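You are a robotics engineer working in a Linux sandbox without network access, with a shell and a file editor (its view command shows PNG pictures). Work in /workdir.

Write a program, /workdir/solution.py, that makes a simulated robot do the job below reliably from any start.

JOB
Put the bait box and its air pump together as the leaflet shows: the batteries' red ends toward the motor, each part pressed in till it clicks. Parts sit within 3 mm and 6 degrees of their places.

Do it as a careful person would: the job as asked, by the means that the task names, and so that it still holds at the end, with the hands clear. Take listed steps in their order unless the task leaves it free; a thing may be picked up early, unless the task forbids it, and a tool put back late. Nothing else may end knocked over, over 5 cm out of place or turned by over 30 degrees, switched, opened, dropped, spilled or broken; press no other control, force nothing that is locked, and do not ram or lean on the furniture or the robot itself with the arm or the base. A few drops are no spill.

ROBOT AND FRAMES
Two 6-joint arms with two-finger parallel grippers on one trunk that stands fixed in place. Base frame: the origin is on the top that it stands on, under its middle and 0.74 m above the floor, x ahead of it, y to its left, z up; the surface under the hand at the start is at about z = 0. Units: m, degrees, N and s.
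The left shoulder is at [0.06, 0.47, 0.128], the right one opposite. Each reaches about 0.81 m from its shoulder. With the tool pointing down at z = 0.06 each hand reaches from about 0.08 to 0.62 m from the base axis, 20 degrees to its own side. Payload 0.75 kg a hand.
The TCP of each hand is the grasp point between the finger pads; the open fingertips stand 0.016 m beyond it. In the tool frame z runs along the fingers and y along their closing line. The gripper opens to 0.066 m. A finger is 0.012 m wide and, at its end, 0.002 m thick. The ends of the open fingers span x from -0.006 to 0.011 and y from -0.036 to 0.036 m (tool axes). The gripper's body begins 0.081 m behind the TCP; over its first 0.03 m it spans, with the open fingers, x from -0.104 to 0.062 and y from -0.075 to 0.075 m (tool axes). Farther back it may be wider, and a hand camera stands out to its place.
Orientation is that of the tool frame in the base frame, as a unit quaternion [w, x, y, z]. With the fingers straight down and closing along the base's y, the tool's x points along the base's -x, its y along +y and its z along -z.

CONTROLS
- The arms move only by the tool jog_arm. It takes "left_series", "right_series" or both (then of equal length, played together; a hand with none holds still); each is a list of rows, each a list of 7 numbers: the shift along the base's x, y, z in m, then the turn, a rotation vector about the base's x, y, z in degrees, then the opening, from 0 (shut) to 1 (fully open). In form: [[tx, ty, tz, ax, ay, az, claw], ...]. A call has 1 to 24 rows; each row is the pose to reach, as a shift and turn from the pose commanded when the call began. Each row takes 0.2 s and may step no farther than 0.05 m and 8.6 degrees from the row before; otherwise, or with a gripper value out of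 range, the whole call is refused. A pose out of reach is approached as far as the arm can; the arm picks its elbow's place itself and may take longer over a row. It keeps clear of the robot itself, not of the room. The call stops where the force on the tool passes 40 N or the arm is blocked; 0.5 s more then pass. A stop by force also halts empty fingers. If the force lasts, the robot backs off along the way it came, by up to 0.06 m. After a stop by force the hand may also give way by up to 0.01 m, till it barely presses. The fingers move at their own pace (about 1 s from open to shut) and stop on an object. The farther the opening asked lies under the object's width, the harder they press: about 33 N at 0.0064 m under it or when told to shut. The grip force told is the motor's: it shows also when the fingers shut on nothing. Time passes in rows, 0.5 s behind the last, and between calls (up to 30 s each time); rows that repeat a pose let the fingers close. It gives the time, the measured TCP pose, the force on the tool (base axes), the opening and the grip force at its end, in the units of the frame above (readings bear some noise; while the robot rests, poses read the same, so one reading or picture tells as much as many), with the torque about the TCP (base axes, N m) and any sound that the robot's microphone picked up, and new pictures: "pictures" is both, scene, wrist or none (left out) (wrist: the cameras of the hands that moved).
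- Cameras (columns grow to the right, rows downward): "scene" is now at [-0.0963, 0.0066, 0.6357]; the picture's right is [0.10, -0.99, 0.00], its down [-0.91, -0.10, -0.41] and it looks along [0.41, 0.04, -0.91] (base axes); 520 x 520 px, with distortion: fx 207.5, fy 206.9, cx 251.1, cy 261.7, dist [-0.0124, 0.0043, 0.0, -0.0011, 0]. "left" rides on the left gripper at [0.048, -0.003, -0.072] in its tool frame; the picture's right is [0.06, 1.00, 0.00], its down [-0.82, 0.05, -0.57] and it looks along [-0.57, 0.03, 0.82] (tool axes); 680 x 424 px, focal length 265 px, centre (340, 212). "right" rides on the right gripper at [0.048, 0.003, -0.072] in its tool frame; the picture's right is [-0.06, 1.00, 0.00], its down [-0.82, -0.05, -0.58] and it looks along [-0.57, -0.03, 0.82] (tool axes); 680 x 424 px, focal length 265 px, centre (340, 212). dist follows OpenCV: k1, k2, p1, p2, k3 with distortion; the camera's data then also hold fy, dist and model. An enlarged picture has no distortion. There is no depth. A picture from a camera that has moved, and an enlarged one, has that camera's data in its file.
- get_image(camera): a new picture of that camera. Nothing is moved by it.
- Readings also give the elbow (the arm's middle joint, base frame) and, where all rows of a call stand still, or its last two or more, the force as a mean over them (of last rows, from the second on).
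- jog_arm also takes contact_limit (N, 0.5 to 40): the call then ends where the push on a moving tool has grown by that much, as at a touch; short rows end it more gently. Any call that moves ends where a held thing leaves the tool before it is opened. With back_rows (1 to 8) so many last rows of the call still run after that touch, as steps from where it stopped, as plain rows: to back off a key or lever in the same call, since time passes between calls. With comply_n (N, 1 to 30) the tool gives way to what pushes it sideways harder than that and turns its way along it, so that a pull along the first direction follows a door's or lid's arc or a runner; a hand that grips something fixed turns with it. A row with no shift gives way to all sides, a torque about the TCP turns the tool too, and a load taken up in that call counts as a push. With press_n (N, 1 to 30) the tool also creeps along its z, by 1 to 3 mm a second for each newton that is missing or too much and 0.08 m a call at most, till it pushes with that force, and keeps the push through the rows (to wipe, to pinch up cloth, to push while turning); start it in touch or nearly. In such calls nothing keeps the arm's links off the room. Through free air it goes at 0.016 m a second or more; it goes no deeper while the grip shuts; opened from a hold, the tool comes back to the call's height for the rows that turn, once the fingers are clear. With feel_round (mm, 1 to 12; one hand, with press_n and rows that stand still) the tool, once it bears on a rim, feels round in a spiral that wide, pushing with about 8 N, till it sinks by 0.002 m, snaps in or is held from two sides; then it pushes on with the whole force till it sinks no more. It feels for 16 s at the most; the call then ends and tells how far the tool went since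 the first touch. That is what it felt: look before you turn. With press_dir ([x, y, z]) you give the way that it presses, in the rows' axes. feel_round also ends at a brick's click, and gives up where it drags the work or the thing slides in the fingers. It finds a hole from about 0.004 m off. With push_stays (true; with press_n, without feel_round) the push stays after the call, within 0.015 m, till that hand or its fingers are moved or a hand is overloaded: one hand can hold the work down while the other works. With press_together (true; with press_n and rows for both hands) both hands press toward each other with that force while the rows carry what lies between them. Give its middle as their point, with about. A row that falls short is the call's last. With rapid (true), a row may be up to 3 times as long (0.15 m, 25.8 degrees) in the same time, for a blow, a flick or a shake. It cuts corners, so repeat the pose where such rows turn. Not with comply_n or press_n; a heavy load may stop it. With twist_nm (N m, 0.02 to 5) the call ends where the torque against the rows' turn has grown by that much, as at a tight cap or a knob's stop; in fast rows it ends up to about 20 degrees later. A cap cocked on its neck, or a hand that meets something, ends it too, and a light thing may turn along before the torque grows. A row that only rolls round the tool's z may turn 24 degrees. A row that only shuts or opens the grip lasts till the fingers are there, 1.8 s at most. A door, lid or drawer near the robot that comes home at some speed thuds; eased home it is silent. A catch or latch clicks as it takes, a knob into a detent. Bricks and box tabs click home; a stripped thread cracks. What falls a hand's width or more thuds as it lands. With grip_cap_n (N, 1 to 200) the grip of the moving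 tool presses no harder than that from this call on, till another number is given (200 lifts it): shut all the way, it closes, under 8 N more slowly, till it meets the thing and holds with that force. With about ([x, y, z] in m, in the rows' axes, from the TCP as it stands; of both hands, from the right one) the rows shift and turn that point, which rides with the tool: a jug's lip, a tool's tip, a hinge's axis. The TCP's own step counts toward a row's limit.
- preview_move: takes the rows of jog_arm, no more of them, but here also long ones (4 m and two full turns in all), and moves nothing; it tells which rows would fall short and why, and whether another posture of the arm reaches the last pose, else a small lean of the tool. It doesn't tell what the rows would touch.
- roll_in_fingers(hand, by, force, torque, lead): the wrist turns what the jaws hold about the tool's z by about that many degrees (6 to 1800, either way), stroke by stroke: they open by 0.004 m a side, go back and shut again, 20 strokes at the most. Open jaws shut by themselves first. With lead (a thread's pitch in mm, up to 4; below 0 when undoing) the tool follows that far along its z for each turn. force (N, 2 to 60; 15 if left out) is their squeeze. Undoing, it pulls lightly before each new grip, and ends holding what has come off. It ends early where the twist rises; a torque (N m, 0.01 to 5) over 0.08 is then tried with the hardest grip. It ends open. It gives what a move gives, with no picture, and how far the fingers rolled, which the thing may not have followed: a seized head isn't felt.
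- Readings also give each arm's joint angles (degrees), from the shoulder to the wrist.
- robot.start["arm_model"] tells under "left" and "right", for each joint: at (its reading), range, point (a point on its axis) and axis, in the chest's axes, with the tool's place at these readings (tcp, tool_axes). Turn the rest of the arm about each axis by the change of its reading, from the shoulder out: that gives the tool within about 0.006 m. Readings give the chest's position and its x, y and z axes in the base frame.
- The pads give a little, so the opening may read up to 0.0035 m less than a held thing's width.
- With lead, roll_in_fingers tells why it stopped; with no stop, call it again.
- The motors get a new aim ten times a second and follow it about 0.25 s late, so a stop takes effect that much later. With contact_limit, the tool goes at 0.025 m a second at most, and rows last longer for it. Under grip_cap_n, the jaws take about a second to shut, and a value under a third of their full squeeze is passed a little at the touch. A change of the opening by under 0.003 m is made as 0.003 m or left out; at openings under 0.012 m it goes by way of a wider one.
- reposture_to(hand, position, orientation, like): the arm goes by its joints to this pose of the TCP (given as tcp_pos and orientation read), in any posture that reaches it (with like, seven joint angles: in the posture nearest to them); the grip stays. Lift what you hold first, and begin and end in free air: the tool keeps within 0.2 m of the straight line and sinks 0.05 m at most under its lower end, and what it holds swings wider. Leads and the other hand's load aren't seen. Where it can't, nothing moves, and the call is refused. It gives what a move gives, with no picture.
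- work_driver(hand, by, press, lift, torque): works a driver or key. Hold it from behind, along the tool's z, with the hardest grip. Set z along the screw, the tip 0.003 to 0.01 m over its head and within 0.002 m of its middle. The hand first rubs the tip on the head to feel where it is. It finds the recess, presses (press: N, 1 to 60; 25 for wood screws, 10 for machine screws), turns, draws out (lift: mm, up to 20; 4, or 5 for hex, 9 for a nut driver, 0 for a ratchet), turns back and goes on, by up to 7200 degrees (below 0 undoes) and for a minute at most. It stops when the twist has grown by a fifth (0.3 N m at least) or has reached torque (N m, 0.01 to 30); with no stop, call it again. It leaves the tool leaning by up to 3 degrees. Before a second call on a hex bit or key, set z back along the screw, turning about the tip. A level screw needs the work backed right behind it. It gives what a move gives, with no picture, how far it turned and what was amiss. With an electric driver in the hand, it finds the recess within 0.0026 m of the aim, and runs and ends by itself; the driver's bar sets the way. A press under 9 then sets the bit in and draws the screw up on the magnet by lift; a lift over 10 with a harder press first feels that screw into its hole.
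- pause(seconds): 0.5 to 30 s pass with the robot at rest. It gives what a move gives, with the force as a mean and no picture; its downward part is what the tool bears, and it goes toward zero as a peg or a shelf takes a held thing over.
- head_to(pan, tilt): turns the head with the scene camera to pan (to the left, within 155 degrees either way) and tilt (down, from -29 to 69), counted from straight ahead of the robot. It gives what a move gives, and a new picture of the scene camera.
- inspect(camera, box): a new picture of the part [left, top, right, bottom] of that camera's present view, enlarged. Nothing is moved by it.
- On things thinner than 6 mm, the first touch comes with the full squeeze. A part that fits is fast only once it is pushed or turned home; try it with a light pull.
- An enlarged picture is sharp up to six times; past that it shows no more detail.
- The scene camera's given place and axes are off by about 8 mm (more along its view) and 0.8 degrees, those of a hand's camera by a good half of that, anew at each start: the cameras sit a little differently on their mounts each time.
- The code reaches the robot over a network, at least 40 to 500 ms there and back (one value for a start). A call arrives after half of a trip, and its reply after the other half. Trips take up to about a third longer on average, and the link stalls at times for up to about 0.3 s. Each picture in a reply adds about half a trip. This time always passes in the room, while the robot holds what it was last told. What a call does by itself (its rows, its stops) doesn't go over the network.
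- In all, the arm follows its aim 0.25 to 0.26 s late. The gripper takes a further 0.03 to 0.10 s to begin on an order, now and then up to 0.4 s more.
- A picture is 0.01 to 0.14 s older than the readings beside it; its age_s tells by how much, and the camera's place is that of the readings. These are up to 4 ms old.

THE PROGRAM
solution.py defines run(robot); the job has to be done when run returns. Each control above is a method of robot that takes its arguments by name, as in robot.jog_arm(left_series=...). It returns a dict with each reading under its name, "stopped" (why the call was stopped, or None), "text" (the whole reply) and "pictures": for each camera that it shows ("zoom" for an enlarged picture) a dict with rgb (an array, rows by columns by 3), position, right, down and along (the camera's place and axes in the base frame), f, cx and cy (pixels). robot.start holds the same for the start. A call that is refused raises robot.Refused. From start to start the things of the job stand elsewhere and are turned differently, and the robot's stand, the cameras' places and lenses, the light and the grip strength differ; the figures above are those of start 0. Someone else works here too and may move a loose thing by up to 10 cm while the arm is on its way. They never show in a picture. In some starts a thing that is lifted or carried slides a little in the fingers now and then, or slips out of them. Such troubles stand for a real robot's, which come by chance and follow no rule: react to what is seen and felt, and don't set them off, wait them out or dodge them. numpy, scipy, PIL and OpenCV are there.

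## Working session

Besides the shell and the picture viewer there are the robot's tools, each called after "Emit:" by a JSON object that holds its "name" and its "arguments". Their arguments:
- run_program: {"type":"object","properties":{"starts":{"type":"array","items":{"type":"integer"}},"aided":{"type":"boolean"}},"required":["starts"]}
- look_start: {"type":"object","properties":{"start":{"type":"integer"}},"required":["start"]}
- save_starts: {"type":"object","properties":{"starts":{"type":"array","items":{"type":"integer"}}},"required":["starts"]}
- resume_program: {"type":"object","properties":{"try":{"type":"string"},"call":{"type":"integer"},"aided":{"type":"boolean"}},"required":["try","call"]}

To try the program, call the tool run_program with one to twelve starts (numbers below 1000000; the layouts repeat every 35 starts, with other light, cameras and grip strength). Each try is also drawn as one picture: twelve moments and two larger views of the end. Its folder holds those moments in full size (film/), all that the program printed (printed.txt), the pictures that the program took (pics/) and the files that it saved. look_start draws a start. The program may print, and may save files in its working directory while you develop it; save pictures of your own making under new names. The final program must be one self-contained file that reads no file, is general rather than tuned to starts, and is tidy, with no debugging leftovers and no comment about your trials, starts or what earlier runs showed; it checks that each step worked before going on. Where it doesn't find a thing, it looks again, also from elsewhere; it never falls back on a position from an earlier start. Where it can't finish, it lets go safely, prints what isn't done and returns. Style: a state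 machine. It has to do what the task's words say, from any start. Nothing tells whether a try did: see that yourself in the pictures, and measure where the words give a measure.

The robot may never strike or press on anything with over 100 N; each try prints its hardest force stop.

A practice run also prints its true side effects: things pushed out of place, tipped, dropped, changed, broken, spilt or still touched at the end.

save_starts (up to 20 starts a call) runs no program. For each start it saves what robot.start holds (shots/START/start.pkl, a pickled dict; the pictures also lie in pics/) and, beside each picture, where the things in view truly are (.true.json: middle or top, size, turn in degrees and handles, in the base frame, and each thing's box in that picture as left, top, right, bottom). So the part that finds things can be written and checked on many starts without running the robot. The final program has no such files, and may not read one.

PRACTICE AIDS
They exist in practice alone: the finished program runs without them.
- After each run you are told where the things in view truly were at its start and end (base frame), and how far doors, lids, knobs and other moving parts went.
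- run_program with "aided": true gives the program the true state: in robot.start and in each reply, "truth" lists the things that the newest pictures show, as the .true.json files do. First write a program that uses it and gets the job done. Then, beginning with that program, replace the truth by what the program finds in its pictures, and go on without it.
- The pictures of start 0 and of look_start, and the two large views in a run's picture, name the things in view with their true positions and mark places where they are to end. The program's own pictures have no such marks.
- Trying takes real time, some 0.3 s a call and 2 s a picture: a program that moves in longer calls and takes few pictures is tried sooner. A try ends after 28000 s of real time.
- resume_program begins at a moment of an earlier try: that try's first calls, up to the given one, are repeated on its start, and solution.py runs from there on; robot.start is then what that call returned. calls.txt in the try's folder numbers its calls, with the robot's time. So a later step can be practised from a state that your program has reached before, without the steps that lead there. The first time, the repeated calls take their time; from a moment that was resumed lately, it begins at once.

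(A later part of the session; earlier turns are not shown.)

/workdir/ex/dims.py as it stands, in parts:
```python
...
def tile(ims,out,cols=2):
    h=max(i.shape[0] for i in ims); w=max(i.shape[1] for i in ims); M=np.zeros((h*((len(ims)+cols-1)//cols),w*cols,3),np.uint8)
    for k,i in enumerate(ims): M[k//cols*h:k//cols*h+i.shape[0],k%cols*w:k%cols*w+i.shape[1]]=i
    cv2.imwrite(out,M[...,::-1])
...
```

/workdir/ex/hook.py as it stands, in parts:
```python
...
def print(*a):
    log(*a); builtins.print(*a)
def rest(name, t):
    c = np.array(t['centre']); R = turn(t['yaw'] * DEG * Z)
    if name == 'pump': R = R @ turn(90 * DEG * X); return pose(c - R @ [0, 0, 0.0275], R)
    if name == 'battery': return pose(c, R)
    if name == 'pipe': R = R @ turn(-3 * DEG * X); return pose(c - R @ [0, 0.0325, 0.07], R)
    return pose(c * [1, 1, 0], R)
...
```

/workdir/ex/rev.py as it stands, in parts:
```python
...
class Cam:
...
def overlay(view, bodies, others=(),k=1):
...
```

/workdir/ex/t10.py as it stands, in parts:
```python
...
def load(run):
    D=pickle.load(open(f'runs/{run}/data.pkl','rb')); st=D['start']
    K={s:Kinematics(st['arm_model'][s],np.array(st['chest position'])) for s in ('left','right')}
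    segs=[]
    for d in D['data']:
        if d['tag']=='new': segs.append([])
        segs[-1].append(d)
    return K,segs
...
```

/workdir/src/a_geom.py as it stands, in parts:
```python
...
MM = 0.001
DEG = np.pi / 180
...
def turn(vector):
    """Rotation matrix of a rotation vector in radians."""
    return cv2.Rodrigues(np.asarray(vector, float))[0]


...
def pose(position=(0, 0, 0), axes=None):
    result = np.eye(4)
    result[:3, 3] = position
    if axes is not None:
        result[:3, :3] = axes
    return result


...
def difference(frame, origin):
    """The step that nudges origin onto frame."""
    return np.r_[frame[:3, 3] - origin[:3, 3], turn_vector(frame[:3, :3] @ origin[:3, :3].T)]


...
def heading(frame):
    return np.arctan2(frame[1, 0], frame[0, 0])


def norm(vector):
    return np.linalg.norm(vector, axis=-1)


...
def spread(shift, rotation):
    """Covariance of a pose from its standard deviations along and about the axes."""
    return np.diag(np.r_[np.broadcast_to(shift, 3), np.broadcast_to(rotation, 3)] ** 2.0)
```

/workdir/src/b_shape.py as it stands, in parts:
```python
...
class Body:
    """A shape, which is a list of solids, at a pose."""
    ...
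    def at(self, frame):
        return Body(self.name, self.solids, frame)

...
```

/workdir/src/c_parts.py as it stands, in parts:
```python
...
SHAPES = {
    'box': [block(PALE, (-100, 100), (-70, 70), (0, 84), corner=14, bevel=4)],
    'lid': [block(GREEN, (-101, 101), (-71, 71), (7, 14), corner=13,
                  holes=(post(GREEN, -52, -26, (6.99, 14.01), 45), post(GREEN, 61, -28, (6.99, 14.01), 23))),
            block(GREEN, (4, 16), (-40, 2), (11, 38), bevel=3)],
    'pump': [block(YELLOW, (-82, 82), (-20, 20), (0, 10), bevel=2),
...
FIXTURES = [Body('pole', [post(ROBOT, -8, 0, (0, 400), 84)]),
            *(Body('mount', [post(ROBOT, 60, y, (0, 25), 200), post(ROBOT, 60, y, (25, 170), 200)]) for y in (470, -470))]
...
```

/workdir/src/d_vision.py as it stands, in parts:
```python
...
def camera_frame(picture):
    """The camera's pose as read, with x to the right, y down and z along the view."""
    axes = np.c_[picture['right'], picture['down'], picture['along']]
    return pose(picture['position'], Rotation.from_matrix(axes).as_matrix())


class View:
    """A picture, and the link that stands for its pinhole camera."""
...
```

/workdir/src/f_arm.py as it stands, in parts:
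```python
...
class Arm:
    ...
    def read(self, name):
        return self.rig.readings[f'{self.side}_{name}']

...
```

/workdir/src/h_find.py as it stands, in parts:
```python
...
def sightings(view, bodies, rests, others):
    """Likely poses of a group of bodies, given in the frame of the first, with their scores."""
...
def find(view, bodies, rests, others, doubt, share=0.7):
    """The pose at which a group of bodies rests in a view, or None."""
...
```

```bash
cd /workdir && cat ex/hook.py ex/e8.py ex/e11.py ex/t16.py ex/rev.py ex/dev.py ex/plan_test.py ex/plan_test2.py
```

```text
# ===== development hooks
import pickle, time, builtins, traceback
np.set_printoptions(precision=2, suppress=True, linewidth=220)
U = np.r_[[MM] * 3, [DEG] * 3]
NAMES = {'bait box': 'box', 'bait box lid': 'lid', 'air pump': 'pump', 'battery': 'battery', 'battery cover': 'cover', 'air pipe': 'pipe', 'hatch plug': 'plug'}
DEV = dict(n=0, calls=0, truth=None, notes=[])
def log(*a):
    with open('log.txt', 'a') as f: builtins.print(*a, file=f)
def print(*a):
    log(*a); builtins.print(*a)
def rest(name, t):
    c = np.array(t['centre']); R = turn(t['yaw'] * DEG * Z)
    if name == 'pump': R = R @ turn(90 * DEG * X); return pose(c - R @ [0, 0, 0.0275], R)
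    if name == 'battery': return pose(c, R)
    if name == 'pipe': R = R @ turn(-3 * DEG * X); return pose(c - R @ [0, 0.0325, 0.07], R)
    return pose(c * [1, 1, 0], R)
def overlay(view, bodies, others=()):
    im = view.rgb.copy()
    for b in bodies:
        e = visible_edges(view, [b], [o for o in [*bodies, *others] if o is not b])
        if len(e.points) == 0: continue
        pix, out, sc = e.projected(); off, s = e.candidates(5)
        ok = ((np.abs(off) < 2.2 * np.hypot(.5, .2 * MM * sc)[:, None]) & (s > .15)).any(1)
        for p, k in zip(pix, ok): cv2.circle(im, tuple(np.rint(p * 8).astype(int)), 8, (0, 255, 255) if k else (255, 0, 255), -1, cv2.LINE_AA, 3)
    return im
_fit = fit
def fit(bodies, frame, prior, *a, **k):
    r = _fit(bodies, frame, prior, *a, **k); d = difference(r.frame, frame)
    DEV['fit'] = '%.2f/%d d%.1f,%.1f x%d' % (r.share, r.length / MM, norm(d[:3]) / MM, norm(d[3:]) / DEG, d @ prior @ d); return r
_measure = Rig.measure
def measure(self, link, body, *a, **k):
    r = _measure(self, link, body, *a, **k)
    if r is not None: DEV['notes'].append('%s%s %s' % ('' if r else 'NO-', body.name[:4], DEV['fit']))
    return r
Rig.measure = measure
def dump(self, view):
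    DEV['n'] += 1; view.frame = view.camera.frame
    cam = next((a.side for a in self.rig.arms if a.camera is view.camera), 'scene')
    log('  look %d %s:' % (DEV['n'], cam), '; '.join(DEV['notes'])); DEV['notes'] = []
    shown = [t for t in self.things if t.found]
    cv2.imwrite('o%03d.jpg' % DEV['n'], overlay(view, [t.body for t in shown], FIXTURES)[..., ::-1], [1, 88])
    pickle.dump(dict(rgb=cv2.imencode('.png', view.rgb)[1], focal=view.focal, centre=view.centre, frame=view.frame, masked=cv2.imencode('.png', view.masked)[1], cam=cam, things=[(t.name, t.frame) for t in shown],
                     tools={a.side: (a.tool.frame, a.read('grip_width')) for a in self.rig.arms}, robot=[(b.name, b.frame) for b in view.robot], truth=DEV['truth']), open('o%03d.pkl' % DEV['n'], 'wb'))
_study = Cell.study
def study(self, view, *a, **k):
    fits = _study(self, view, *a, **k); dump(self, view); return fits
Cell.study = study
_call = Rig.call
def call(self, control, **arguments):
    reply = _call(self, control, **arguments); DEV['calls'] += 1
    if reply.get('truth'): DEV['truth'] = reply['truth']
    extra = {k: v for k, v in reply.items() if k not in self.robot.start and k not in ('truth',) and 'allow a turn' not in k and 'mean force' not in k}
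    opts = {k: v for k, v in arguments.items() if not k.endswith('_series') and k not in ('camera', 'box')}
    if control == 'jog_arm' and (extra or reply['stopped'] or opts):
        side = 'left' if 'left_series' in arguments else 'right'
        log('  call %d t%.0f' % (DEV['calls'], reply['clock']), {k: np.round(v, 2).tolist() for k, v in opts.items()}, 'stopped:', reply['stopped'], extra, 'F', reply[side + '_force'], 'w', reply[side + '_grip_width'])
    return reply
Rig.call = call
_settle = Arm.settle
def settle(self, goal, *a, **k):
    n = DEV['calls']; e0 = difference(self.tool.frame, goal) / U; r = _settle(self, goal, *a, **k)
    log('  settle', DEV['calls'] - n, e0.round(1), '->', (difference(self.tool.frame, goal) / U).round(1)); return r
Arm.settle = settle
_drive = Arm.drive
def drive(self, postures, push=None):
    r = _drive(self, postures, push)
    if DEV.get('sink') is not None: log('    push', None if push is None else round(push, 1), (difference(self.tool.frame, DEV['sink']) / U).round(1), self.read('force'), self.read('grip_width'))
    return r
Arm.drive = drive
_sink = Arm.sink
def sink(self, goal, *a, **k):
    DEV['sink'] = goal
    try: return _sink(self, goal, *a, **k)
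    finally: DEV['sink'] = None
Arm.sink = sink
def show_truth():
    log('  TRUTH', '; '.join('%s %s y%d t%d' % (t['name'], np.round(np.array(t['centre']) / MM).astype(int), t['yaw'], t['tilt']) for t in DEV['truth'] or [] if t['name'] in NAMES))
def aided_init(cell, truth):
    free = list(cell.things)
    for t in truth:
        R = turn(t['yaw'] * DEG * Z); c = np.array(t['centre']) * [1, 1, 0]
        if t['name'] in NAMES: name = NAMES[t['name']]; f = rest(name, t)
        elif t['name'] == 'parts stand': name, f = 'stand', pose(c + R @ [.05, 0, 0], R)
        elif 'leaflet' in t['name']: name, f = 'leaflet', pose(c - R @ [0, .096, 0], R)
        else: continue
        thing = next(x for x in free if x.name == name); free.remove(thing)
        thing.hang(None, f, ON_TABLE + (spread(1 * MM, 2 * DEG) if name == 'pipe' else 0)); thing.found = True

ENTRIES = {'lid': [7], 'pump': [4], 'battery': [20], 'cover': [34], 'pipe': [71, 11], 'plug': [8]}
ENGAGED = {'lid': 2.5, 'pump': 3, 'battery': 13, 'cover': 12, 'pipe': 8, 'plug': 6}
def take(cell, thing, tr):
    arm, hold = tr.arm, tr.hold
    print('TAKE', thing.name, arm.side, 'cost %.1f' % tr.cost, 'call', DEV['calls'], (thing.frame @ hold.frame)[:3, 2], 'hold', HOLDS[thing.name].index(hold))
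    cell.travel(arm, thing.frame @ hold.frame @ STAND_OFF); cell.look(arm)
    arm.grip(hold.opening)
    arm.move(thing.frame @ hold.frame @ pose(-0.034 * Z)); cell.look(arm)
    arm.settle(thing.frame @ hold.frame @ pose(-0.02 * Z), sideways=1.5 * MM, angle=1 * DEG)
    arm.settle(thing.frame @ hold.frame, sideways=1 * MM, upright=1.5 * MM, angle=1 * DEG)
    arm.grip(0); log('  width', arm.read('grip_width'), arm.read('gripper_force'), arm.read('force'))
    thing.hang(arm.tool, inverse(arm.tool.frame) @ thing.frame, IN_HAND); arm.load = thing
    up = thing.frame[:3, 2] if thing.name == 'pipe' else Z
    arm.move(shifted(arm.tool.frame, LIFT_OUT.get(thing.name, LIFT) * up), pace=0.01); cell.look(arm)
    log('  in hand', difference(thing.place, inverse(hold.frame)) / U, arm.read('grip_width'), arm.read('force'))
    if abs(arm.read('grip_width') - hold.width) > 0.006: raise Trouble('not held')
def let_go(cell, arm, tr, parent, cov):
    thing = arm.load; f = thing.frame
    arm.grip(tr.hold.width + 0.012); arm.load = None
    thing.hang(parent, inverse(parent.frame) @ f if parent else f, cov)
    arm.move(arm.tool.frame @ STAND_OFF); arm.grip(OPEN); cell.look(arm)
def put(cell, thing, tr):
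    arm = tr.arm; tool = lambda rise: shifted(tr.goal, rise * Z) @ inverse(thing.place)
    print('PUT', thing.name, 'call', DEV['calls'])
    cell.travel(arm, tool(LIFT)); cell.look(arm); cell.look_from_above(thing)
    arm.settle(tool(0.008), sideways=2 * MM, angle=1 * DEG)
    arm.sink(tool(0), 5); log('  down', difference(thing.frame, tr.goal) / U)
    let_go(cell, arm, tr, None, ON_TABLE + spread(2 * MM, 2 * DEG))
    log('  put', difference(thing.frame, tr.goal) / U); show_truth()
def insert(cell, thing, tr, parent, seat):
    arm = tr.arm; box = cell.things[0]
    tool = lambda rise: shifted(parent.frame @ seat, rise * Z) @ inverse(thing.place)
    off = lambda: difference(inverse(parent.frame) @ thing.frame, seat) / U
    print('INSERT', thing.name, 'call', DEV['calls'])
    cell.travel(arm, tool(LIFT_IN.get(thing.name, LIFT) + 0.015)); cell.look(arm); cell.look_from_above(thing, box)
    for entry in ENTRIES[thing.name]:
        arm.settle(tool(entry * MM + 0.012), sideways=1 * MM); cell.look(arm); cell.look_from_above(thing, box)
        arm.settle(tool(entry * MM + 0.004), upright=2 * MM); log('  above', off())
    click = arm.sink(tool(0), 26, ENGAGED[thing.name] * MM); print('  sunk', click, off(), arm.read('force'))
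    box.loosen(JOSTLED); thing.loosen(IN_HAND); cell.look(arm); log('  seen', off())
    let_go(cell, arm, tr, parent, spread(1.5 * MM, 1.5 * DEG)); cell.look_from_above(thing, box); print('  left', off()); show_truth()
    if not click and off()[2] < ENGAGED[thing.name]:
        c = PRESSES[thing.name]; pr = cheapest([arm], c, effort([arm], c, [thing.frame], LIFT, cell.bodies(thing)), [thing.frame])
        print('PRESS', pr.cost)
        if pr.arm:
            spot = lambda rise: shifted(thing.frame @ pr.hold.frame, rise * Z)
            cell.travel(arm, spot(0.05)); cell.look(arm); arm.grip(pr.hold.opening)
            arm.settle(spot(0.02), sideways=1.5 * MM); arm.settle(spot(0.006), sideways=1 * MM)
            click = arm.sink(spot(0), 30); arm.move(spot(0.06)); arm.grip(OPEN)
            box.loosen(JOSTLED); thing.loosen(IN_HAND); cell.look(arm); cell.look_from_above(thing, box); print('  pressed', click, off()); show_truth()
def start(robot):
    cell = Cell(robot); rig = cell.rig
    for arm in rig.arms: cell.park(arm)
    log(robot.preview_move(left_series=[[0.01,0,0,0,0,0,1]])); log(robot.preview_move(left_series=[[0.01,0,0,0,0,0,1],[-0.2,0,-0.25,0,0,0,1]]))
    rig.turn_head(0, 58); aided_init(cell, DEV['truth']); show_truth()
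    cell.look_from_above(*cell.things[:2]); cell.look_from_above(cell.things[0], cell.things[2], *cell.named('pipe'))
    for arm in rig.arms: cell.calibrate(arm); cell.park(arm)
    for arm in rig.arms: log(arm.side, [round(float(turn_vector(j.place[:3, :3]) @ a / DEG), 1) for j, a in zip(arm.joints, Kinematics.AXES)])
    return cell
def run(robot):
    cell = start(robot); rig = cell.rig; box = cell.things[0]; last = [None]
    def use(arm):
        if last[0] and last[0] is not arm: cell.park(last[0])
        last[0] = arm
    try:
        tr, lid_seat = best_site(rig.arms, box.frame, [(t.name, t.frame) for t in cell.things if t.name in SEATS], cell.bodies(box))
        if tr.arm: use(tr.arm); take(cell, box, tr); put(cell, box, tr)
        for name, (parent_name, choices) in SEATS.items():
            parent = cell.named(parent_name)[0]
            for thing, ss in zip(cell.named(name), choices):
                ss = [lid_seat] if name == 'lid' else list(ss)
                for _ in range(4):
                    goals = [parent.frame @ s for s in ss]
                    tr = next_transfer(rig.arms, name, thing.frame, goals, cell.bodies(thing))
                    if not tr.arm: print('NO PLAN', name); break
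                    use(tr.arm); take(cell, thing, tr)
                    k = [i for i, g in enumerate(goals) if g is tr.goal]
                    if k: insert(cell, thing, tr, parent, ss[k[0]]); break
                    put(cell, thing, tr)
        use(None)
    except Exception:
        print(traceback.format_exc())

TILES = (((0.04, 0.64), (-0.24, 0.24)), ((0.04, 0.64), (0.12, 0.56)), ((0.04, 0.64), (-0.50, -0.08)))
def run(robot):
    cell = Cell(robot); rig = cell.rig; tape = []
    def pack(reply):
        r = dict(reply); r['pictures'] = {k: {**p, 'rgb': cv2.imencode('.png', p['rgb'])[1]} for k, p in r['pictures'].items()}; return r
    orig = rig.call
    def call(control, **a):
        reply = orig(control, **a)
        if control != 'jog_arm': tape.append((control, pack(reply)))
        return reply
    rig.call = call
    for arm in rig.arms: cell.park(arm)
    rig.turn_head(0, 58)
    for xs, ys in TILES: rig.scene_view(np.array([(x, y, 0) for x in xs for y in ys]), margin=0)
    for arm in rig.arms:
        for position, yaw in SURVEY:
            cell.travel(arm, cell.station(arm, position, yaw)); rig.hand_view(arm)
        cell.park(arm)
    pickle.dump((pack(robot.start), tape), open('tape.pkl', 'wb'))
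    rnd = np.random.default_rng(int(abs(robot.start['right_tcp_pos'][0]) * 1e4)); arm = rig.arms[1]; out = []
    while len(out) < 60:
        F = pose((rnd.uniform(0.03, 0.3), rnd.uniform(-0.4, 0.0), rnd.uniform(0.01, 0.08)), pointing(rnd.uniform(-np.pi, np.pi), rnd.uniform(-60, 60) * DEG))
        if not np.isfinite(strain(arm, F[None])[0]) or arm_clearance(arm, F[None], hand_balls(OPEN), [])[0] < 0 or not np.isfinite(strain(arm, (F @ STAND_OFF)[None])[0]): continue
        postures = route(arm, F @ STAND_OFF, FIXTURES) + [arm.posture_for(F)]
        picks = np.unique(np.linspace(0, len(postures) - 1, 24).astype(int))
        try: text = robot.preview_move(right_series=arm.rows([arm.kinematics.tool(postures[k]) for k in picks], arm.reading))['text']
        except robot.Refused as e: text = 'REFUSED %s' % e
        out.append((F, len(picks), text, [postures[k] for k in picks]))
    pickle.dump(out, open('probe.pkl', 'wb'))
exec(open('/workdir/ex/rev.py').read())
def unpack(r): r=dict(r); r['pictures']={k:{**p,'rgb':cv2.imdecode(p['rgb'],-1)} for k,p in r['pictures'].items()}; return r
s=int(sys.argv[1]); st,tape=pickle.load(open(f'runs/015_start{s}/tape.pkl','rb'))
ims=[unpack(r)['pictures'] for c,r in tape]
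tile([list(p.values())[0]['rgb'] for p in ims[1:]],'v/a.png',3)
# helpers to replay stored looks
exec(open('/workdir/ex/dev.py').read())
class Cam:
    def __init__(s,f): s.frame=f
def stored(path):
    o=pickle.load(open(path,'rb')); dec=lambda a: cv2.imdecode(a,-1) if a.ndim<=2 and a.shape[-1]!=680 and a.shape[-1]!=520 else a
    v=View(dict(rgb=dec(o['rgb']),f=o['focal'],cx=o['centre'][0]+.5,cy=o['centre'][1]+.5),Cam(o['frame'])); v.masked=dec(o['masked'])
    B=[Body(n,SHAPES[n],f) for n,f in o['things']]
    return v,B,o
def overlay(view, bodies, others=(),k=1):
    im = cv2.resize(view.rgb,None,fx=k,fy=k,interpolation=cv2.INTER_CUBIC)
    for b in bodies:
        e = visible_edges(view, [b], [o for o in [*bodies, *others] if o is not b])
        if len(e.points) == 0: continue
        pix, out, sc = e.projected(); off, s = e.candidates(5)
        ok = ((np.abs(off) < 2.2 * np.hypot(.5, .2 * MM * sc)[:, None]) & (s > .15)).any(1)
        for p, g in zip(pix, ok): cv2.circle(im, tuple(np.rint(((p+.5)*k-.5) * 8).astype(int)), 10, (0, 255, 255) if g else (255, 0, 255), -1, cv2.LINE_AA, 3)
    return im
import pickle,json,time,glob,sys,os
os.chdir('/workdir')
for f in sorted(glob.glob('src/[a-z]_*.py')): exec(compile(open(f).read(),f,'exec'))
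_d=open('ex/dims.py').read(); exec(_d[_d.index('def rest'):_d.index('P0.update')]); exec(open('ex/opt.py').read())
np.set_printoptions(precision=2,suppress=True,linewidth=200)
U=np.r_[[MM]*3,[DEG]*3]
def toolof(st,h):
    q=st[h+'_orientation']; return pose(st[h+'_tcp_pos'],Rotation.from_quat([*q[1:],q[0]]).as_matrix())
def finger_mask(v,tool,w):
    m=np.zeros(v.rgb.shape[:2],np.uint8)
    for s in (1,-1):
        for h in Finger(s,w).hulls:
            cv2.fillConvexPoly(m,cv2.convexHull(np.clip(v.project(carry(tool,h))[0],-9e3,9e3).astype(np.int32)),1)
    return cv2.dilate(m,np.ones((7,7),np.uint8))>0

def information(a,b): return np.linalg.inv(spread(a,b))
exec(open('/workdir/ex/dev.py').read())
class Fake:
    def __init__(s,st): s.start=st
def world(s):
    st=pickle.load(open(f'shots/{s}/start.pkl','rb')); T=json.load(open(f'shots/{s}/pics/000_scene.true.json'))['things']
    B=[]
    for t in T:
        if t['name'] in NAMES: B.append(Body(NAMES[t['name']],SHAPES[NAMES[t['name']]],rest(NAMES[t['name']],t)))
        if t['name']=='parts stand': R=turn(t['yaw']*DEG*Z); B.append(Body('stand',SHAPES['stand'],pose(np.array(t['centre'])*[1,1,0]+R@[.05,0,0],R)))
        if 'leaflet' in t['name']: R=turn(t['yaw']*DEG*Z); B.append(Body('leaflet',SHAPES['leaflet'],pose(np.array(t['centre'])*[1,1,0]-R@[0,.096,0],R)))
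    return Rig(Fake(st)),B
if __name__=='__main__':
  for s in range(25):
    rig,B=world(s); box=[b for b in B if b.name=='box'][0]; out=[]; t0=time.time()
    for yaw in (0,180):
        lid=box.frame@seats(0,0,78,(yaw,))[0]; pump=lid@seats(0,38,14)[0]
        G={'lid':[[lid]],'pump':[[pump]],'battery':[[pump@seats(x,0,23)[0]] for x in (-49.6,5.6)],'cover':[[pump@f for f in seats(-22,0,10,(0,180))]],'pipe':[[lid@seats(61,-28,-57)[0]]],'plug':[[lid@f for f in seats(-52,-26,6,range(0,360,30))]]}
        W=list(B); row=[]
        for name in G:
            for b,goals in zip([b for b in B if b.name==name],G[name]):
                W.remove(b); r=best_transfer(rig.arms,name,b.frame,goals,W+FIXTURES); W.append(b.at(goals[0]))
                row.append('%s %s%4.1f'%(name[:3],r.arm.side[0] if r.arm else '-',r.cost))
        out.append(' '.join(row))
    print('%2d'%s,' | '.join(out),'%.1f'%(time.time()-t0))
__name__='x'; exec(open('/workdir/ex/plan_test.py').read())
for s in range(int(sys.argv[1]),25,2):
    rig,B=world(s); box=[b for b in B if b.name=='box'][0]; t0=time.time()
    W=[b for b in B if b is not box]
    tr,seat=best_site(rig.arms,box.frame,[(b.name,b.frame) for b in B if b.name in SEATS],W+FIXTURES); t1=time.time()-t0
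    W.append(box.at(tr.goal)); F={'box':tr.goal}; lid=tr.goal@seat
    row=['%s'%(tr.arm.side[0] if tr.arm else '-'),'(%.2f,%.2f,%4d)'%(*lid[:2,3],heading(lid)/DEG)]
    for name,(par,choices) in SEATS.items():
        for b,ss in zip([b for b in B if b.name==name],choices):
            goals=[lid] if name=='lid' else [F[par]@x for x in ss]
            W.remove(b); src=b.frame; tag=''
            for i in range(4):
                r=next_transfer(rig.arms,name,src,goals,W+FIXTURES); tag+=r.arm.side[0] if r.arm else '-'
                if i==0: c=r.cost
                if not r.arm or any(r.goal is g for g in goals): break
                src=r.goal
            W.append(b.at(goals[0])); F[name]=goals[0]; row.append('%s %-3s%4.1f'%(name[:3],tag,c))
    print('%2d'%s,' '.join(row),'%.1f %.1f'%(t1,time.time()-t0),flush=True)
```

```bash
cd /workdir && cat ex/opt.py | head -60; python3 - <<'E'
import pickle
st,tape=pickle.load(open('runs/015_start4/tape.pkl','rb'))
print(st.keys())
for c,r in tape: print(c, [k for k in r if k not in st], {k:(v['rgb'].shape, round(v['f'])) for k,v in r['pictures'].items()})
import json
for t in tape[0][1]['truth']: print(t)
E
```

```text
from scipy.spatial import cKDTree
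def rectify(view,frame,o,u,v,ur,vr,ppm=5,grid=10):
    U,V=np.meshgrid(np.arange(ur[0],ur[1],1/ppm),np.arange(vr[1],vr[0],-1/ppm))
    pts=(np.array(o,float)+U[...,None]*u+V[...,None]*v)*MM
    pix,_=view.project(carry(frame,pts)); im=cv2.remap(view.rgb,pix.astype(np.float32),None,cv2.INTER_CUBIC)
    g=im.copy()
    for a in range(int(np.ceil(ur[0]/grid))*grid,int(ur[1]),grid):
        x=int(round((a-ur[0])*ppm)); cv2.line(g,(x,0),(x,9999),(255,255,255)); cv2.putText(im,str(a),(x+1,12),0,.35,(255,255,255)); cv2.putText(g,str(a),(x+1,12),0,.35,(255,255,255))
    for a in range(int(np.ceil(vr[0]/grid))*grid,int(vr[1]),grid):
        y=int(round((vr[1]-a)*ppm)); cv2.line(g,(0,y),(9999,y),(255,255,255)); cv2.putText(im,str(a),(1,y-2),0,.35,(255,255,255)); cv2.putText(g,str(a),(1,y-2),0,.35,(255,255,255))
    return cv2.addWeighted(im,.65,g,.35,0)
def dense(solids,frame,view,step):
    eye=carry(inverse(frame),view.eye); P=[];N=[];I=[];k=0
    for s in solids:
        if not s.traced: continue
        for pc in (s,*s.holes):
            p,n=pc.outline(eye,step,pc is not s); P.append(p);N.append(n);I.append(np.full(len(p),k));k+=1
    return carry(frame,np.vstack(P)),np.vstack(N)@frame[:3,:3].T,np.concatenate(I)
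def optimise(P,names,obs,iters=((14,6),(10,4),(8,3),(6,2),(5,1.5),(4,1),(4,1)),sd=3.0,shapes=None):
    """obs: list of [view, shape name, frame, prior info, prior frame]"""
    P=dict(P); P00=dict(P); n=len(names); shapes=shapes or globals()['shapes']
    for reach,width in iters:
        S=shapes(P); Sp=[shapes({**P,k:P[k]+.2}) for k in names]
        H=np.zeros((n+6*len(obs),)*2); g=np.zeros(len(H))
        for i,o in enumerate(obs):
            view,nm,F=o[:3]; oth=o[5] if len(o)>5 else []
            e=visible_edges(view,[Body(nm,S[nm],F)],oth)
            idx=np.r_[np.arange(n),n+6*i+np.arange(6)]
            H[np.ix_(idx[n:],idx[n:])]+=o[3]; g[idx[n:]]-=o[3]@difference(F,o[4])
            if len(e.points)<4: continue
            pix,out,sc=e.projected(); off,s=e.candidates(reach); J=np.zeros((len(pix),n))
            p0,n0,i0=dense(S[nm],F,view,e.length); ids=i0[cKDTree(p0).query(e.points)[1]]
            def sdist(sol):
                p,nn,ii=dense(sol,F,view,.4*MM); j=cKDTree(np.c_[p,nn*.003,ii]).query(np.c_[e.points,e.normals*.003,ids])[1]
                return ((p[j]-e.points)*(nn[j]+e.normals)/2).sum(1)
            d0=sdist(S[nm])
            for k in range(n):
                if any(not np.array_equal(a.planes[1],b.planes[1]) or any(not np.array_equal(c.planes[1],d.planes[1]) for c,d in zip(a.holes,b.holes)) for a,b in zip(S[nm],Sp[k][nm])):
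                    J[:,k]=np.clip((sdist(Sp[k][nm])-d0)/(.2*MM),-1.5,1.5)*MM*sc
            J=np.c_[J,e.slopes(F[:3,3])]; noise=np.hypot(.5,.2*MM*sc)
            lk=s*np.exp(-.5*(off/(1.3*width*noise[:,None]))**2); lk/=lk.sum(1,keepdims=True)+.1
            w=e.length/.006/noise**2
            H[np.ix_(idx,idx)]+=J.T@(J*(lk.sum(1)*w)[:,None]); g[idx]+=J.T@((lk*off).sum(1)*w)
        H[:n,:n]+=np.eye(n)/sd**2; g[:n]-=np.array([P[k]-P00[k] for k in names])/sd**2
        d=np.linalg.solve(H,g)
        for k,x in zip(names,d): P[k]+=x
        for i,o in enumerate(obs): o[2]=nudged(o[2],d[n+6*i:n+6*i+6])
    C=np.sqrt(np.diag(np.linalg.inv(H)))
    print(', '.join(f'{k}={P[k]:.2f}({c:.2f})' for k,c in zip(names,C)))
    return P
dict_keys(['stopped', 'text', 'clock', 'left_tcp_pos', 'left_orientation', 'left_force', 'left_ft_torque', 'left_grip_width', 'left_gripper_force', 'left_joint angles', 'left_elbow', 'right_tcp_pos', 'right_orientation', 'right_force', 'right_ft_torque', 'right_grip_width', 'right_gripper_force', 'right_joint angles', 'right_elbow', 'chest position', 'chest axes', 'head pan, tilt', 'truth', 'pictures', 'arm_model'])
head_to [] {'scene': ((429370,), 225)}
inspect ['2.93 times; it has an f, cx and cy of its own'] {'zoom': ((407062,), 661)}
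inspect ['2.91 times; it has an f, cx and cy of its own'] {'zoom': ((384984,), 656)}
inspect ['3.13 times; it has an f, cx and cy of its own'] {'zoom': ((389509,), 706)}
get_image ['taken'] {'left': ((492324,), 265)}
get_image ['taken'] {'left': ((502137,), 265)}
get_image ['taken'] {'left': ((487320,), 265)}
get_image ['taken'] {'right': ((437882,), 265)}
get_image ['taken'] {'right': ((435962,), 265)}
get_image ['taken'] {'right': ((397736,), 265)}
{'name': 'bait box', 'centre': [0.32, 0.063, 0.043], 'size': [0.2, 0.14, 0.085], 'yaw': 24.0, 'tilt': 0, 'foot_top_z': [0.0, 0.085]}
{'name': 'bait box lid', 'centre': [0.245, 0.298, 0.019], 'size': [0.202, 0.142, 0.038], 'yaw': -97.0, 'tilt': 0, 'foot_top_z': [0.0, 0.038]}
{'name': 'air pump', 'centre': [0.218, -0.19, 0.02], 'size': [0.164, 0.04, 0.055], 'yaw': -35.0, 'tilt': 90, 'foot_top_z': [0.0, 0.04]}
{'name': 'battery', 'centre': [0.226, -0.341, 0.013], 'size': [0.05, 0.026, 0.026], 'yaw': 131.0, 'tilt': 0, 'foot_top_z': [0.0, 0.026]}
{'name': 'battery', 'centre': [0.372, -0.099, 0.013], 'size': [0.05, 0.026, 0.026], 'yaw': -106.0, 'tilt': 0, 'foot_top_z': [0.0, 0.026]}
{'name': 'battery cover', 'centre': [0.464, 0.266, 0.017], 'size': [0.12, 0.04, 0.033], 'yaw': -169.0, 'tilt': 0, 'foot_top_z': [0.0, 0.033]}
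{'name': 'air pipe', 'centre': [0.435, -0.303, 0.077], 'size': [0.016, 0.081, 0.14], 'yaw': -93.0, 'tilt': 3, 'foot_top_z': [0.005, 0.149]}
{'name': 'hatch plug', 'centre': [0.598, 0.268, 0.015], 'size': [0.054, 0.054, 0.029], 'yaw': -170.0, 'tilt': 0, 'foot_top_z': [0.0, 0.029]}
{'name': 'parts stand', 'centre': [0.403, -0.251, 0.025], 'size': [0.14, 0.09, 0.05], 'yaw': -93.0, 'tilt': 0, 'foot_top_z': [0.0, 0.05]}
```

View /workdir/v/a.png

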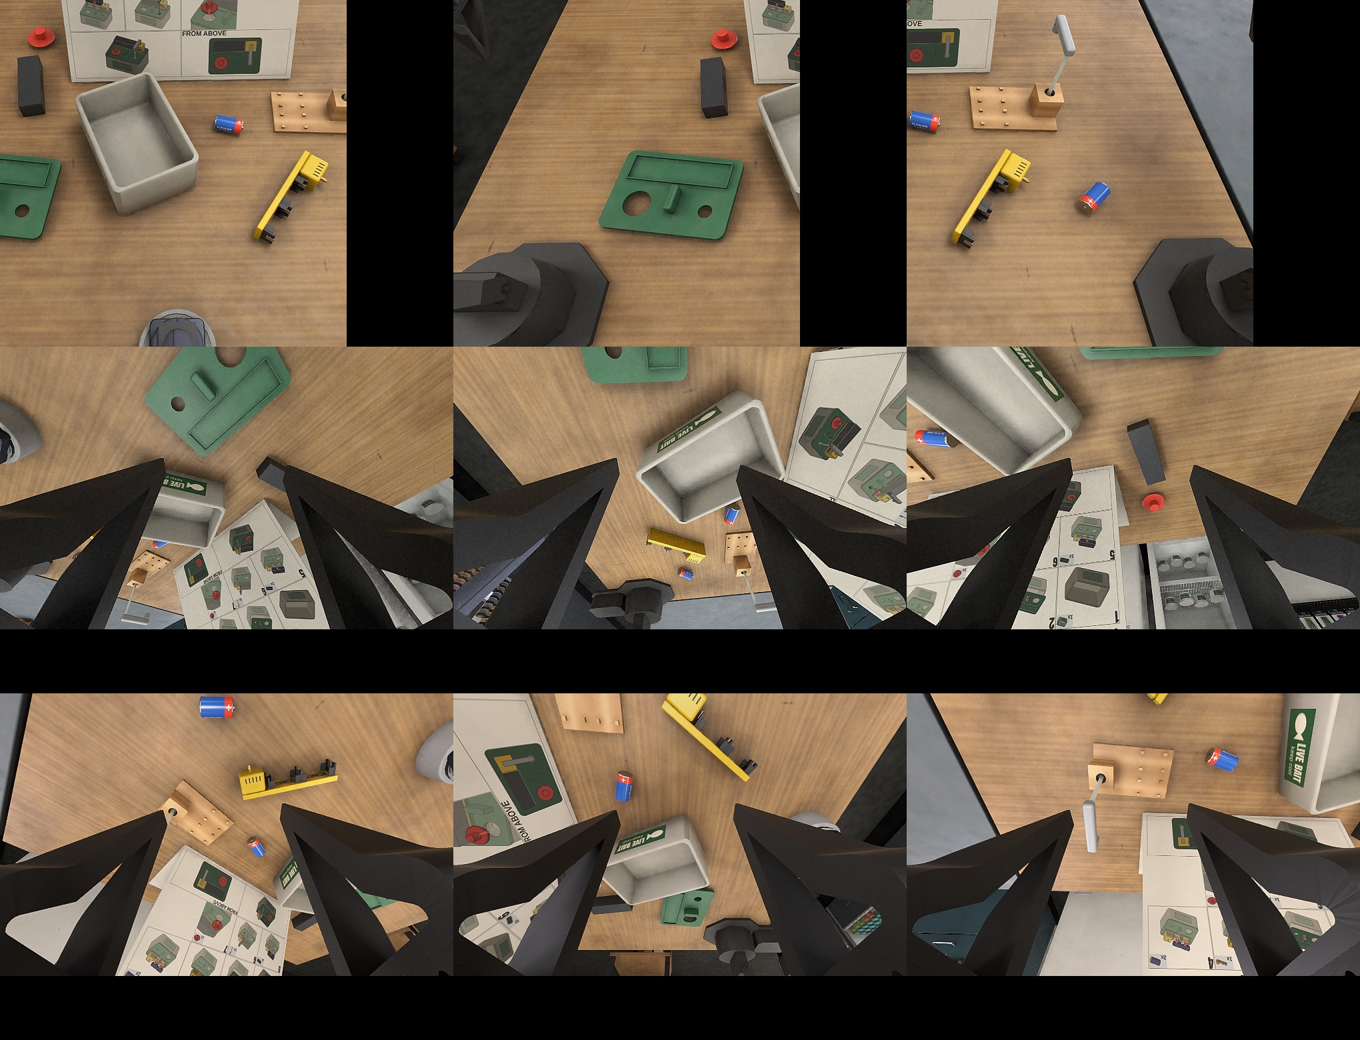

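```bash
cd /workdir && cat > ex/t17.py <<'E'
exec(open('/workdir/ex/rev.py').read())
def unpack(r): r=dict(r); r['pictures']={k:{**p,'rgb':cv2.imdecode(p['rgb'],-1)} for k,p in r['pictures'].items()}; return r
DOUBT=spread((6*MM,6*MM,8*MM),(1*DEG,1*DEG,8*DEG))
R={'pump':[pose(0.02*Z,turn(90*DEG*X)),pose(),pose(0.02*Z,turn(-90*DEG*X))],'battery':[pose(.013*Z)],'pipe':[pose(.0088*Z,turn(-3*DEG*X))]}
for s in map(int,sys.argv[1:]):
    st,tape=pickle.load(open(f'runs/015_start{s}/tape.pkl','rb')); tape=[unpack(r) for c,r in tape]
    T=[(NAMES[t['name']],rest(NAMES[t['name']],t)) for t in tape[0]['truth'] if t['name'] in NAMES]
    views=[]
    for r in tape[:4]:
        p=list(r['pictures'].values())[0]; views.append(View(p,Cam(camera_frame(p))))
    todo='leaflet box lid pump cover plug battery battery pipe'.split(); B=[]; out=[]; t0=time.time()
    for k,v in enumerate(views):
        for name in list(todo):
            if k==0 and name!='leaflet': continue
            b=[Body(name,SHAPES[name])]; t1=time.time()
            rk=sightings(v,b,R.get(name,[pose()]),B+FIXTURES)
            f=find(v,b,R.get(name,[pose()]),B+FIXTURES,DOUBT,0.5 if name=='leaflet' else .7)
            if f is not None:
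                todo.remove(name); B.append(b[0].at(f))
                d=min([difference(f,F)/U for n,F in T if n==name] or [np.r_[f[:3,3]/MM,0,0,heading(f)/DEG]],key=lambda d:norm(d[:3]))
                out.append('%s@%d %.2f %s'%(name,k,rk[0][0],np.round(d[[0,1,2,5]]).astype(int)))
            elif rk and rk[0][0]>.35: out.append('(%s@%d %.2f)'%(name,k,rk[0][0]))
    print(s,'MISSING',todo,'%.1fs'%(time.time()-t0)); print('   ','; '.join(out),flush=True)
    tile([overlay(v,B,FIXTURES) for v in views],f'v/d{s}.png',4)
E
(python3 ex/t17.py 0 1 2 3 4 5 > /tmp/a.txt 2>&1 & python3 ex/t17.py 6 7 8 9 10 11 > /tmp/b.txt 2>&1; wait); cat /tmp/a.txt /tmp/b.txt
```

```text
0 MISSING ['box'] 26.1s
    leaflet@0 0.50 [505 -33   1  96]; (box@1 0.45); lid@1 0.52 [-3  8 -2  0]; pump@1 0.59 [-2  7 -6  0]; cover@1 0.69 [ -1   7  -4 180]; plug@1 0.94 [   0    7   -9 -121]; battery@1 0.91 [-4  7 -2 -1]; (pipe@1 0.44); (box@3 0.37); battery@3 0.85 [-4  8 -5  1]; pipe@3 0.48 [-16  14   4  -5]
1 MISSING ['plug', 'pipe'] 51.7s
    (leaflet@0 0.48); box@1 0.63 [5 8 8 0]; pump@1 0.80 [4 8 4 0]; cover@1 0.56 [-174 -102    3  -19]; (plug@1 0.43); battery@1 0.90 [6 7 2 0]; battery@1 0.84 [6 7 3 0]; (pipe@1 0.48); lid@2 0.87 [2 8 8 0]; (pipe@2 0.46); leaflet@3 0.39 [ 464 -571    2    0]; (pipe@3 0.47)
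2 MISSING [] 33.5s
    (leaflet@0 0.52); box@1 0.61 [   3    3   14 -179]; pump@1 0.49 [ 4  3 12  0]; (cover@1 0.54); plug@1 0.89 [ 12  10   2 130]; battery@1 0.90 [12  4  3  0]; battery@1 0.82 [15  0 -1  1]; pipe@1 0.55 [8 0 8 0]; lid@2 0.67 [ 0  4 15  1]; cover@2 0.86 [ 9 10  5  0]; leaflet@3 0.39 [ 465 -576    2    0]
3 MISSING ['leaflet', 'battery', 'pipe'] 46.6s
    (leaflet@0 0.53); (leaflet@1 0.39); box@1 0.78 [-1 -4 -5  0]; cover@1 0.79 [ -1  -4  -8 179]; plug@1 0.99 [  0  -5 -11 -17]; battery@1 0.79 [-8 -5  1  0]; (pipe@1 0.48); lid@2 0.84 [-1 -5 -7  0]; (pipe@2 0.41); (leaflet@3 0.47); pump@3 0.66 [-3 -5 -7  0]; (pipe@3 0.50)
4 MISSING ['leaflet'] 18.2s
    (leaflet@0 0.38); (leaflet@1 0.38); box@1 0.67 [ 4  3 -6  1]; (lid@1 0.38); pump@1 0.65 [ 4  1 -4  1]; cover@1 0.82 [  -3    4   -2 -179]; plug@1 0.90 [   3    8   -6 -175]; battery@1 0.91 [ 2  3 -2  2]; (pipe@1 0.48); lid@2 0.71 [-3  1 -4  1]; (pipe@2 0.44); battery@3 0.86 [ 8  0 -6  1]; pipe@3 0.85 [ 6  4 -3  1]
5 MISSING [] 12.4s
    (leaflet@0 0.46); leaflet@1 0.36 [547 -55  15  95]; box@1 0.65 [8 8 8 0]; lid@1 0.57 [6 7 2 1]; pump@1 0.77 [8 5 5 0]; cover@1 0.70 [11 13  3  1]; plug@1 0.91 [ 8  9  2 90]; battery@1 0.87 [11  5  2  1]; battery@1 0.60 [18  7 -1  0]; pipe@3 0.85 [17  2  1  1]
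6 MISSING ['battery'] 17.0s
    leaflet@0 0.42 [541  45 -17 -89]; box@1 0.81 [-15   3 -13   0]; lid@1 0.44 [-21   1  -8   1]; pump@1 0.62 [-13   2 -10   1]; plug@1 0.95 [-19   4 -14 -85]; battery@1 0.85 [-30   3  -3   1]; (battery@1 0.35); pipe@1 0.74 [-24   9  -5   0]; cover@2 0.86 [-21   5 -15   0]
7 MISSING ['battery'] 36.4s
    (leaflet@0 0.42); box@1 0.76 [  0   0   3 180]; (lid@1 0.39); pump@1 0.61 [0 0 1 0]; cover@1 0.75 [  2   1   1 180]; plug@1 0.94 [ 10   0  -8 -31]; battery@1 0.89 [ 4  1 -1  0]; pipe@1 0.63 [ 1 -1  2  0]; lid@2 0.79 [-1  1  3  0]; leaflet@3 0.40 [ 457 -574    0    1]
8 MISSING ['pipe'] 32.4s
    (leaflet@0 0.44); leaflet@1 0.34 [551 -75  19  95]; box@1 0.58 [  4 -11   2  -1]; lid@1 0.58 [ 2 -9  5 -1]; cover@1 0.75 [  6 -10   4 179]; plug@1 0.91 [  9 -10  -1 113]; battery@1 0.87 [  7 -15   1  -1]; battery@1 0.81 [  9 -13  -3   0]; (pipe@2 0.38); pump@3 0.60 [ -3 -11   7  -1]; (pipe@3 0.38)
9 MISSING [] 24.4s
    (leaflet@0 0.40); leaflet@1 0.34 [544  32   1 101]; box@1 0.58 [-5 -1 -9  0]; pump@1 0.74 [-3 -2 -9  0]; cover@1 0.89 [ -3   1 -13   1]; plug@1 0.92 [  -7    0  -12 -100]; battery@1 0.77 [-8  2 -3 -1]; lid@2 0.79 [ -3   3 -15   1]; battery@3 0.87 [-3  2 -2 -1]; pipe@3 0.68 [-2  1 -8  1]
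10 MISSING ['pipe'] 32.5s
    (leaflet@0 0.44); leaflet@1 0.37 [539  -5   2 100]; box@1 0.43 [   8    1  -13 -179]; lid@1 0.85 [  7   3 -15   0]; pump@1 0.60 [ 10   0 -14   1]; cover@1 0.83 [   3    3  -12 -179]; battery@1 0.81 [ 2  6 -5  0]; (pipe@1 0.37); plug@2 0.96 [   4    2  -13 -149]; battery@3 0.77 [ 4  8 -4  3]; (pipe@3 0.45)
11 MISSING ['battery'] 21.9s
    leaflet@0 0.46 [540  76   5 -86]; box@1 0.69 [   1    7    2 -179]; cover@1 0.81 [ 0 11  1  1]; plug@1 0.58 [   0   11    1 -164]; battery@1 0.79 [2 9 2 0]; lid@2 0.79 [-2 13  4  1]; pump@3 0.57 [ 8  6 -6  0]; pipe@3 0.67 [ 1 12  1  0]
```

```bash
cd /workdir && python3 - <<'E'
import cv2,numpy as np
ims=[cv2.imread(f'v/d{s}.png') for s in (0,1,3)]
print([i.shape for i in ims])
cv2.imwrite('v/a.png',np.vstack(ims))
E
sed -n '/def tile/,$p' ex/dims.py ex/*.py | head -12
```

```text
[(520, 2080, 3), (520, 2080, 3), (520, 2080, 3)]
def tile(ims,out,cols=2):
    h=max(i.shape[0] for i in ims); w=max(i.shape[1] for i in ims); M=np.zeros((h*((len(ims)+cols-1)//cols),w*cols,3),np.uint8)
    for k,i in enumerate(ims): M[k//cols*h:k//cols*h+i.shape[0],k%cols*w:k%cols*w+i.shape[1]]=i
    cv2.imwrite(out,M[...,::-1])
P0.update(bhx=-52,bhy=-26,bhd=44,shx=61,shy=-28,shd=22,hx0=4,hx1=16,hy0=-40,hy1=2,cx0=-76,cx1=-20.5,cx2=34.5,cw=3,cy=33,cz=29.5,cs=9.5,csz=23.5,mx0=41,mx1=81,mz=43,sy=66)
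_old=shapes
def shapes(P):
    S=_old(P)
    S['lid'][1]=block(GREEN,(hx0,hx1),(hy0,hy1),(lz1-3,hz),bevel=hb)
    return S
P0.update(lc=13,lz0=7,bhd=45,shd=23,hx0=4,hx1=16,pb=2,mx0=40,mx1=82,my=40,mz=44,mb=4,cx0=-77.3,cx1=-22,cx2=33.3,cw=2.5,cy=32,cz=30,cs=9.4,csz=24,bb=3,bc=14)
_old2=shapes
```

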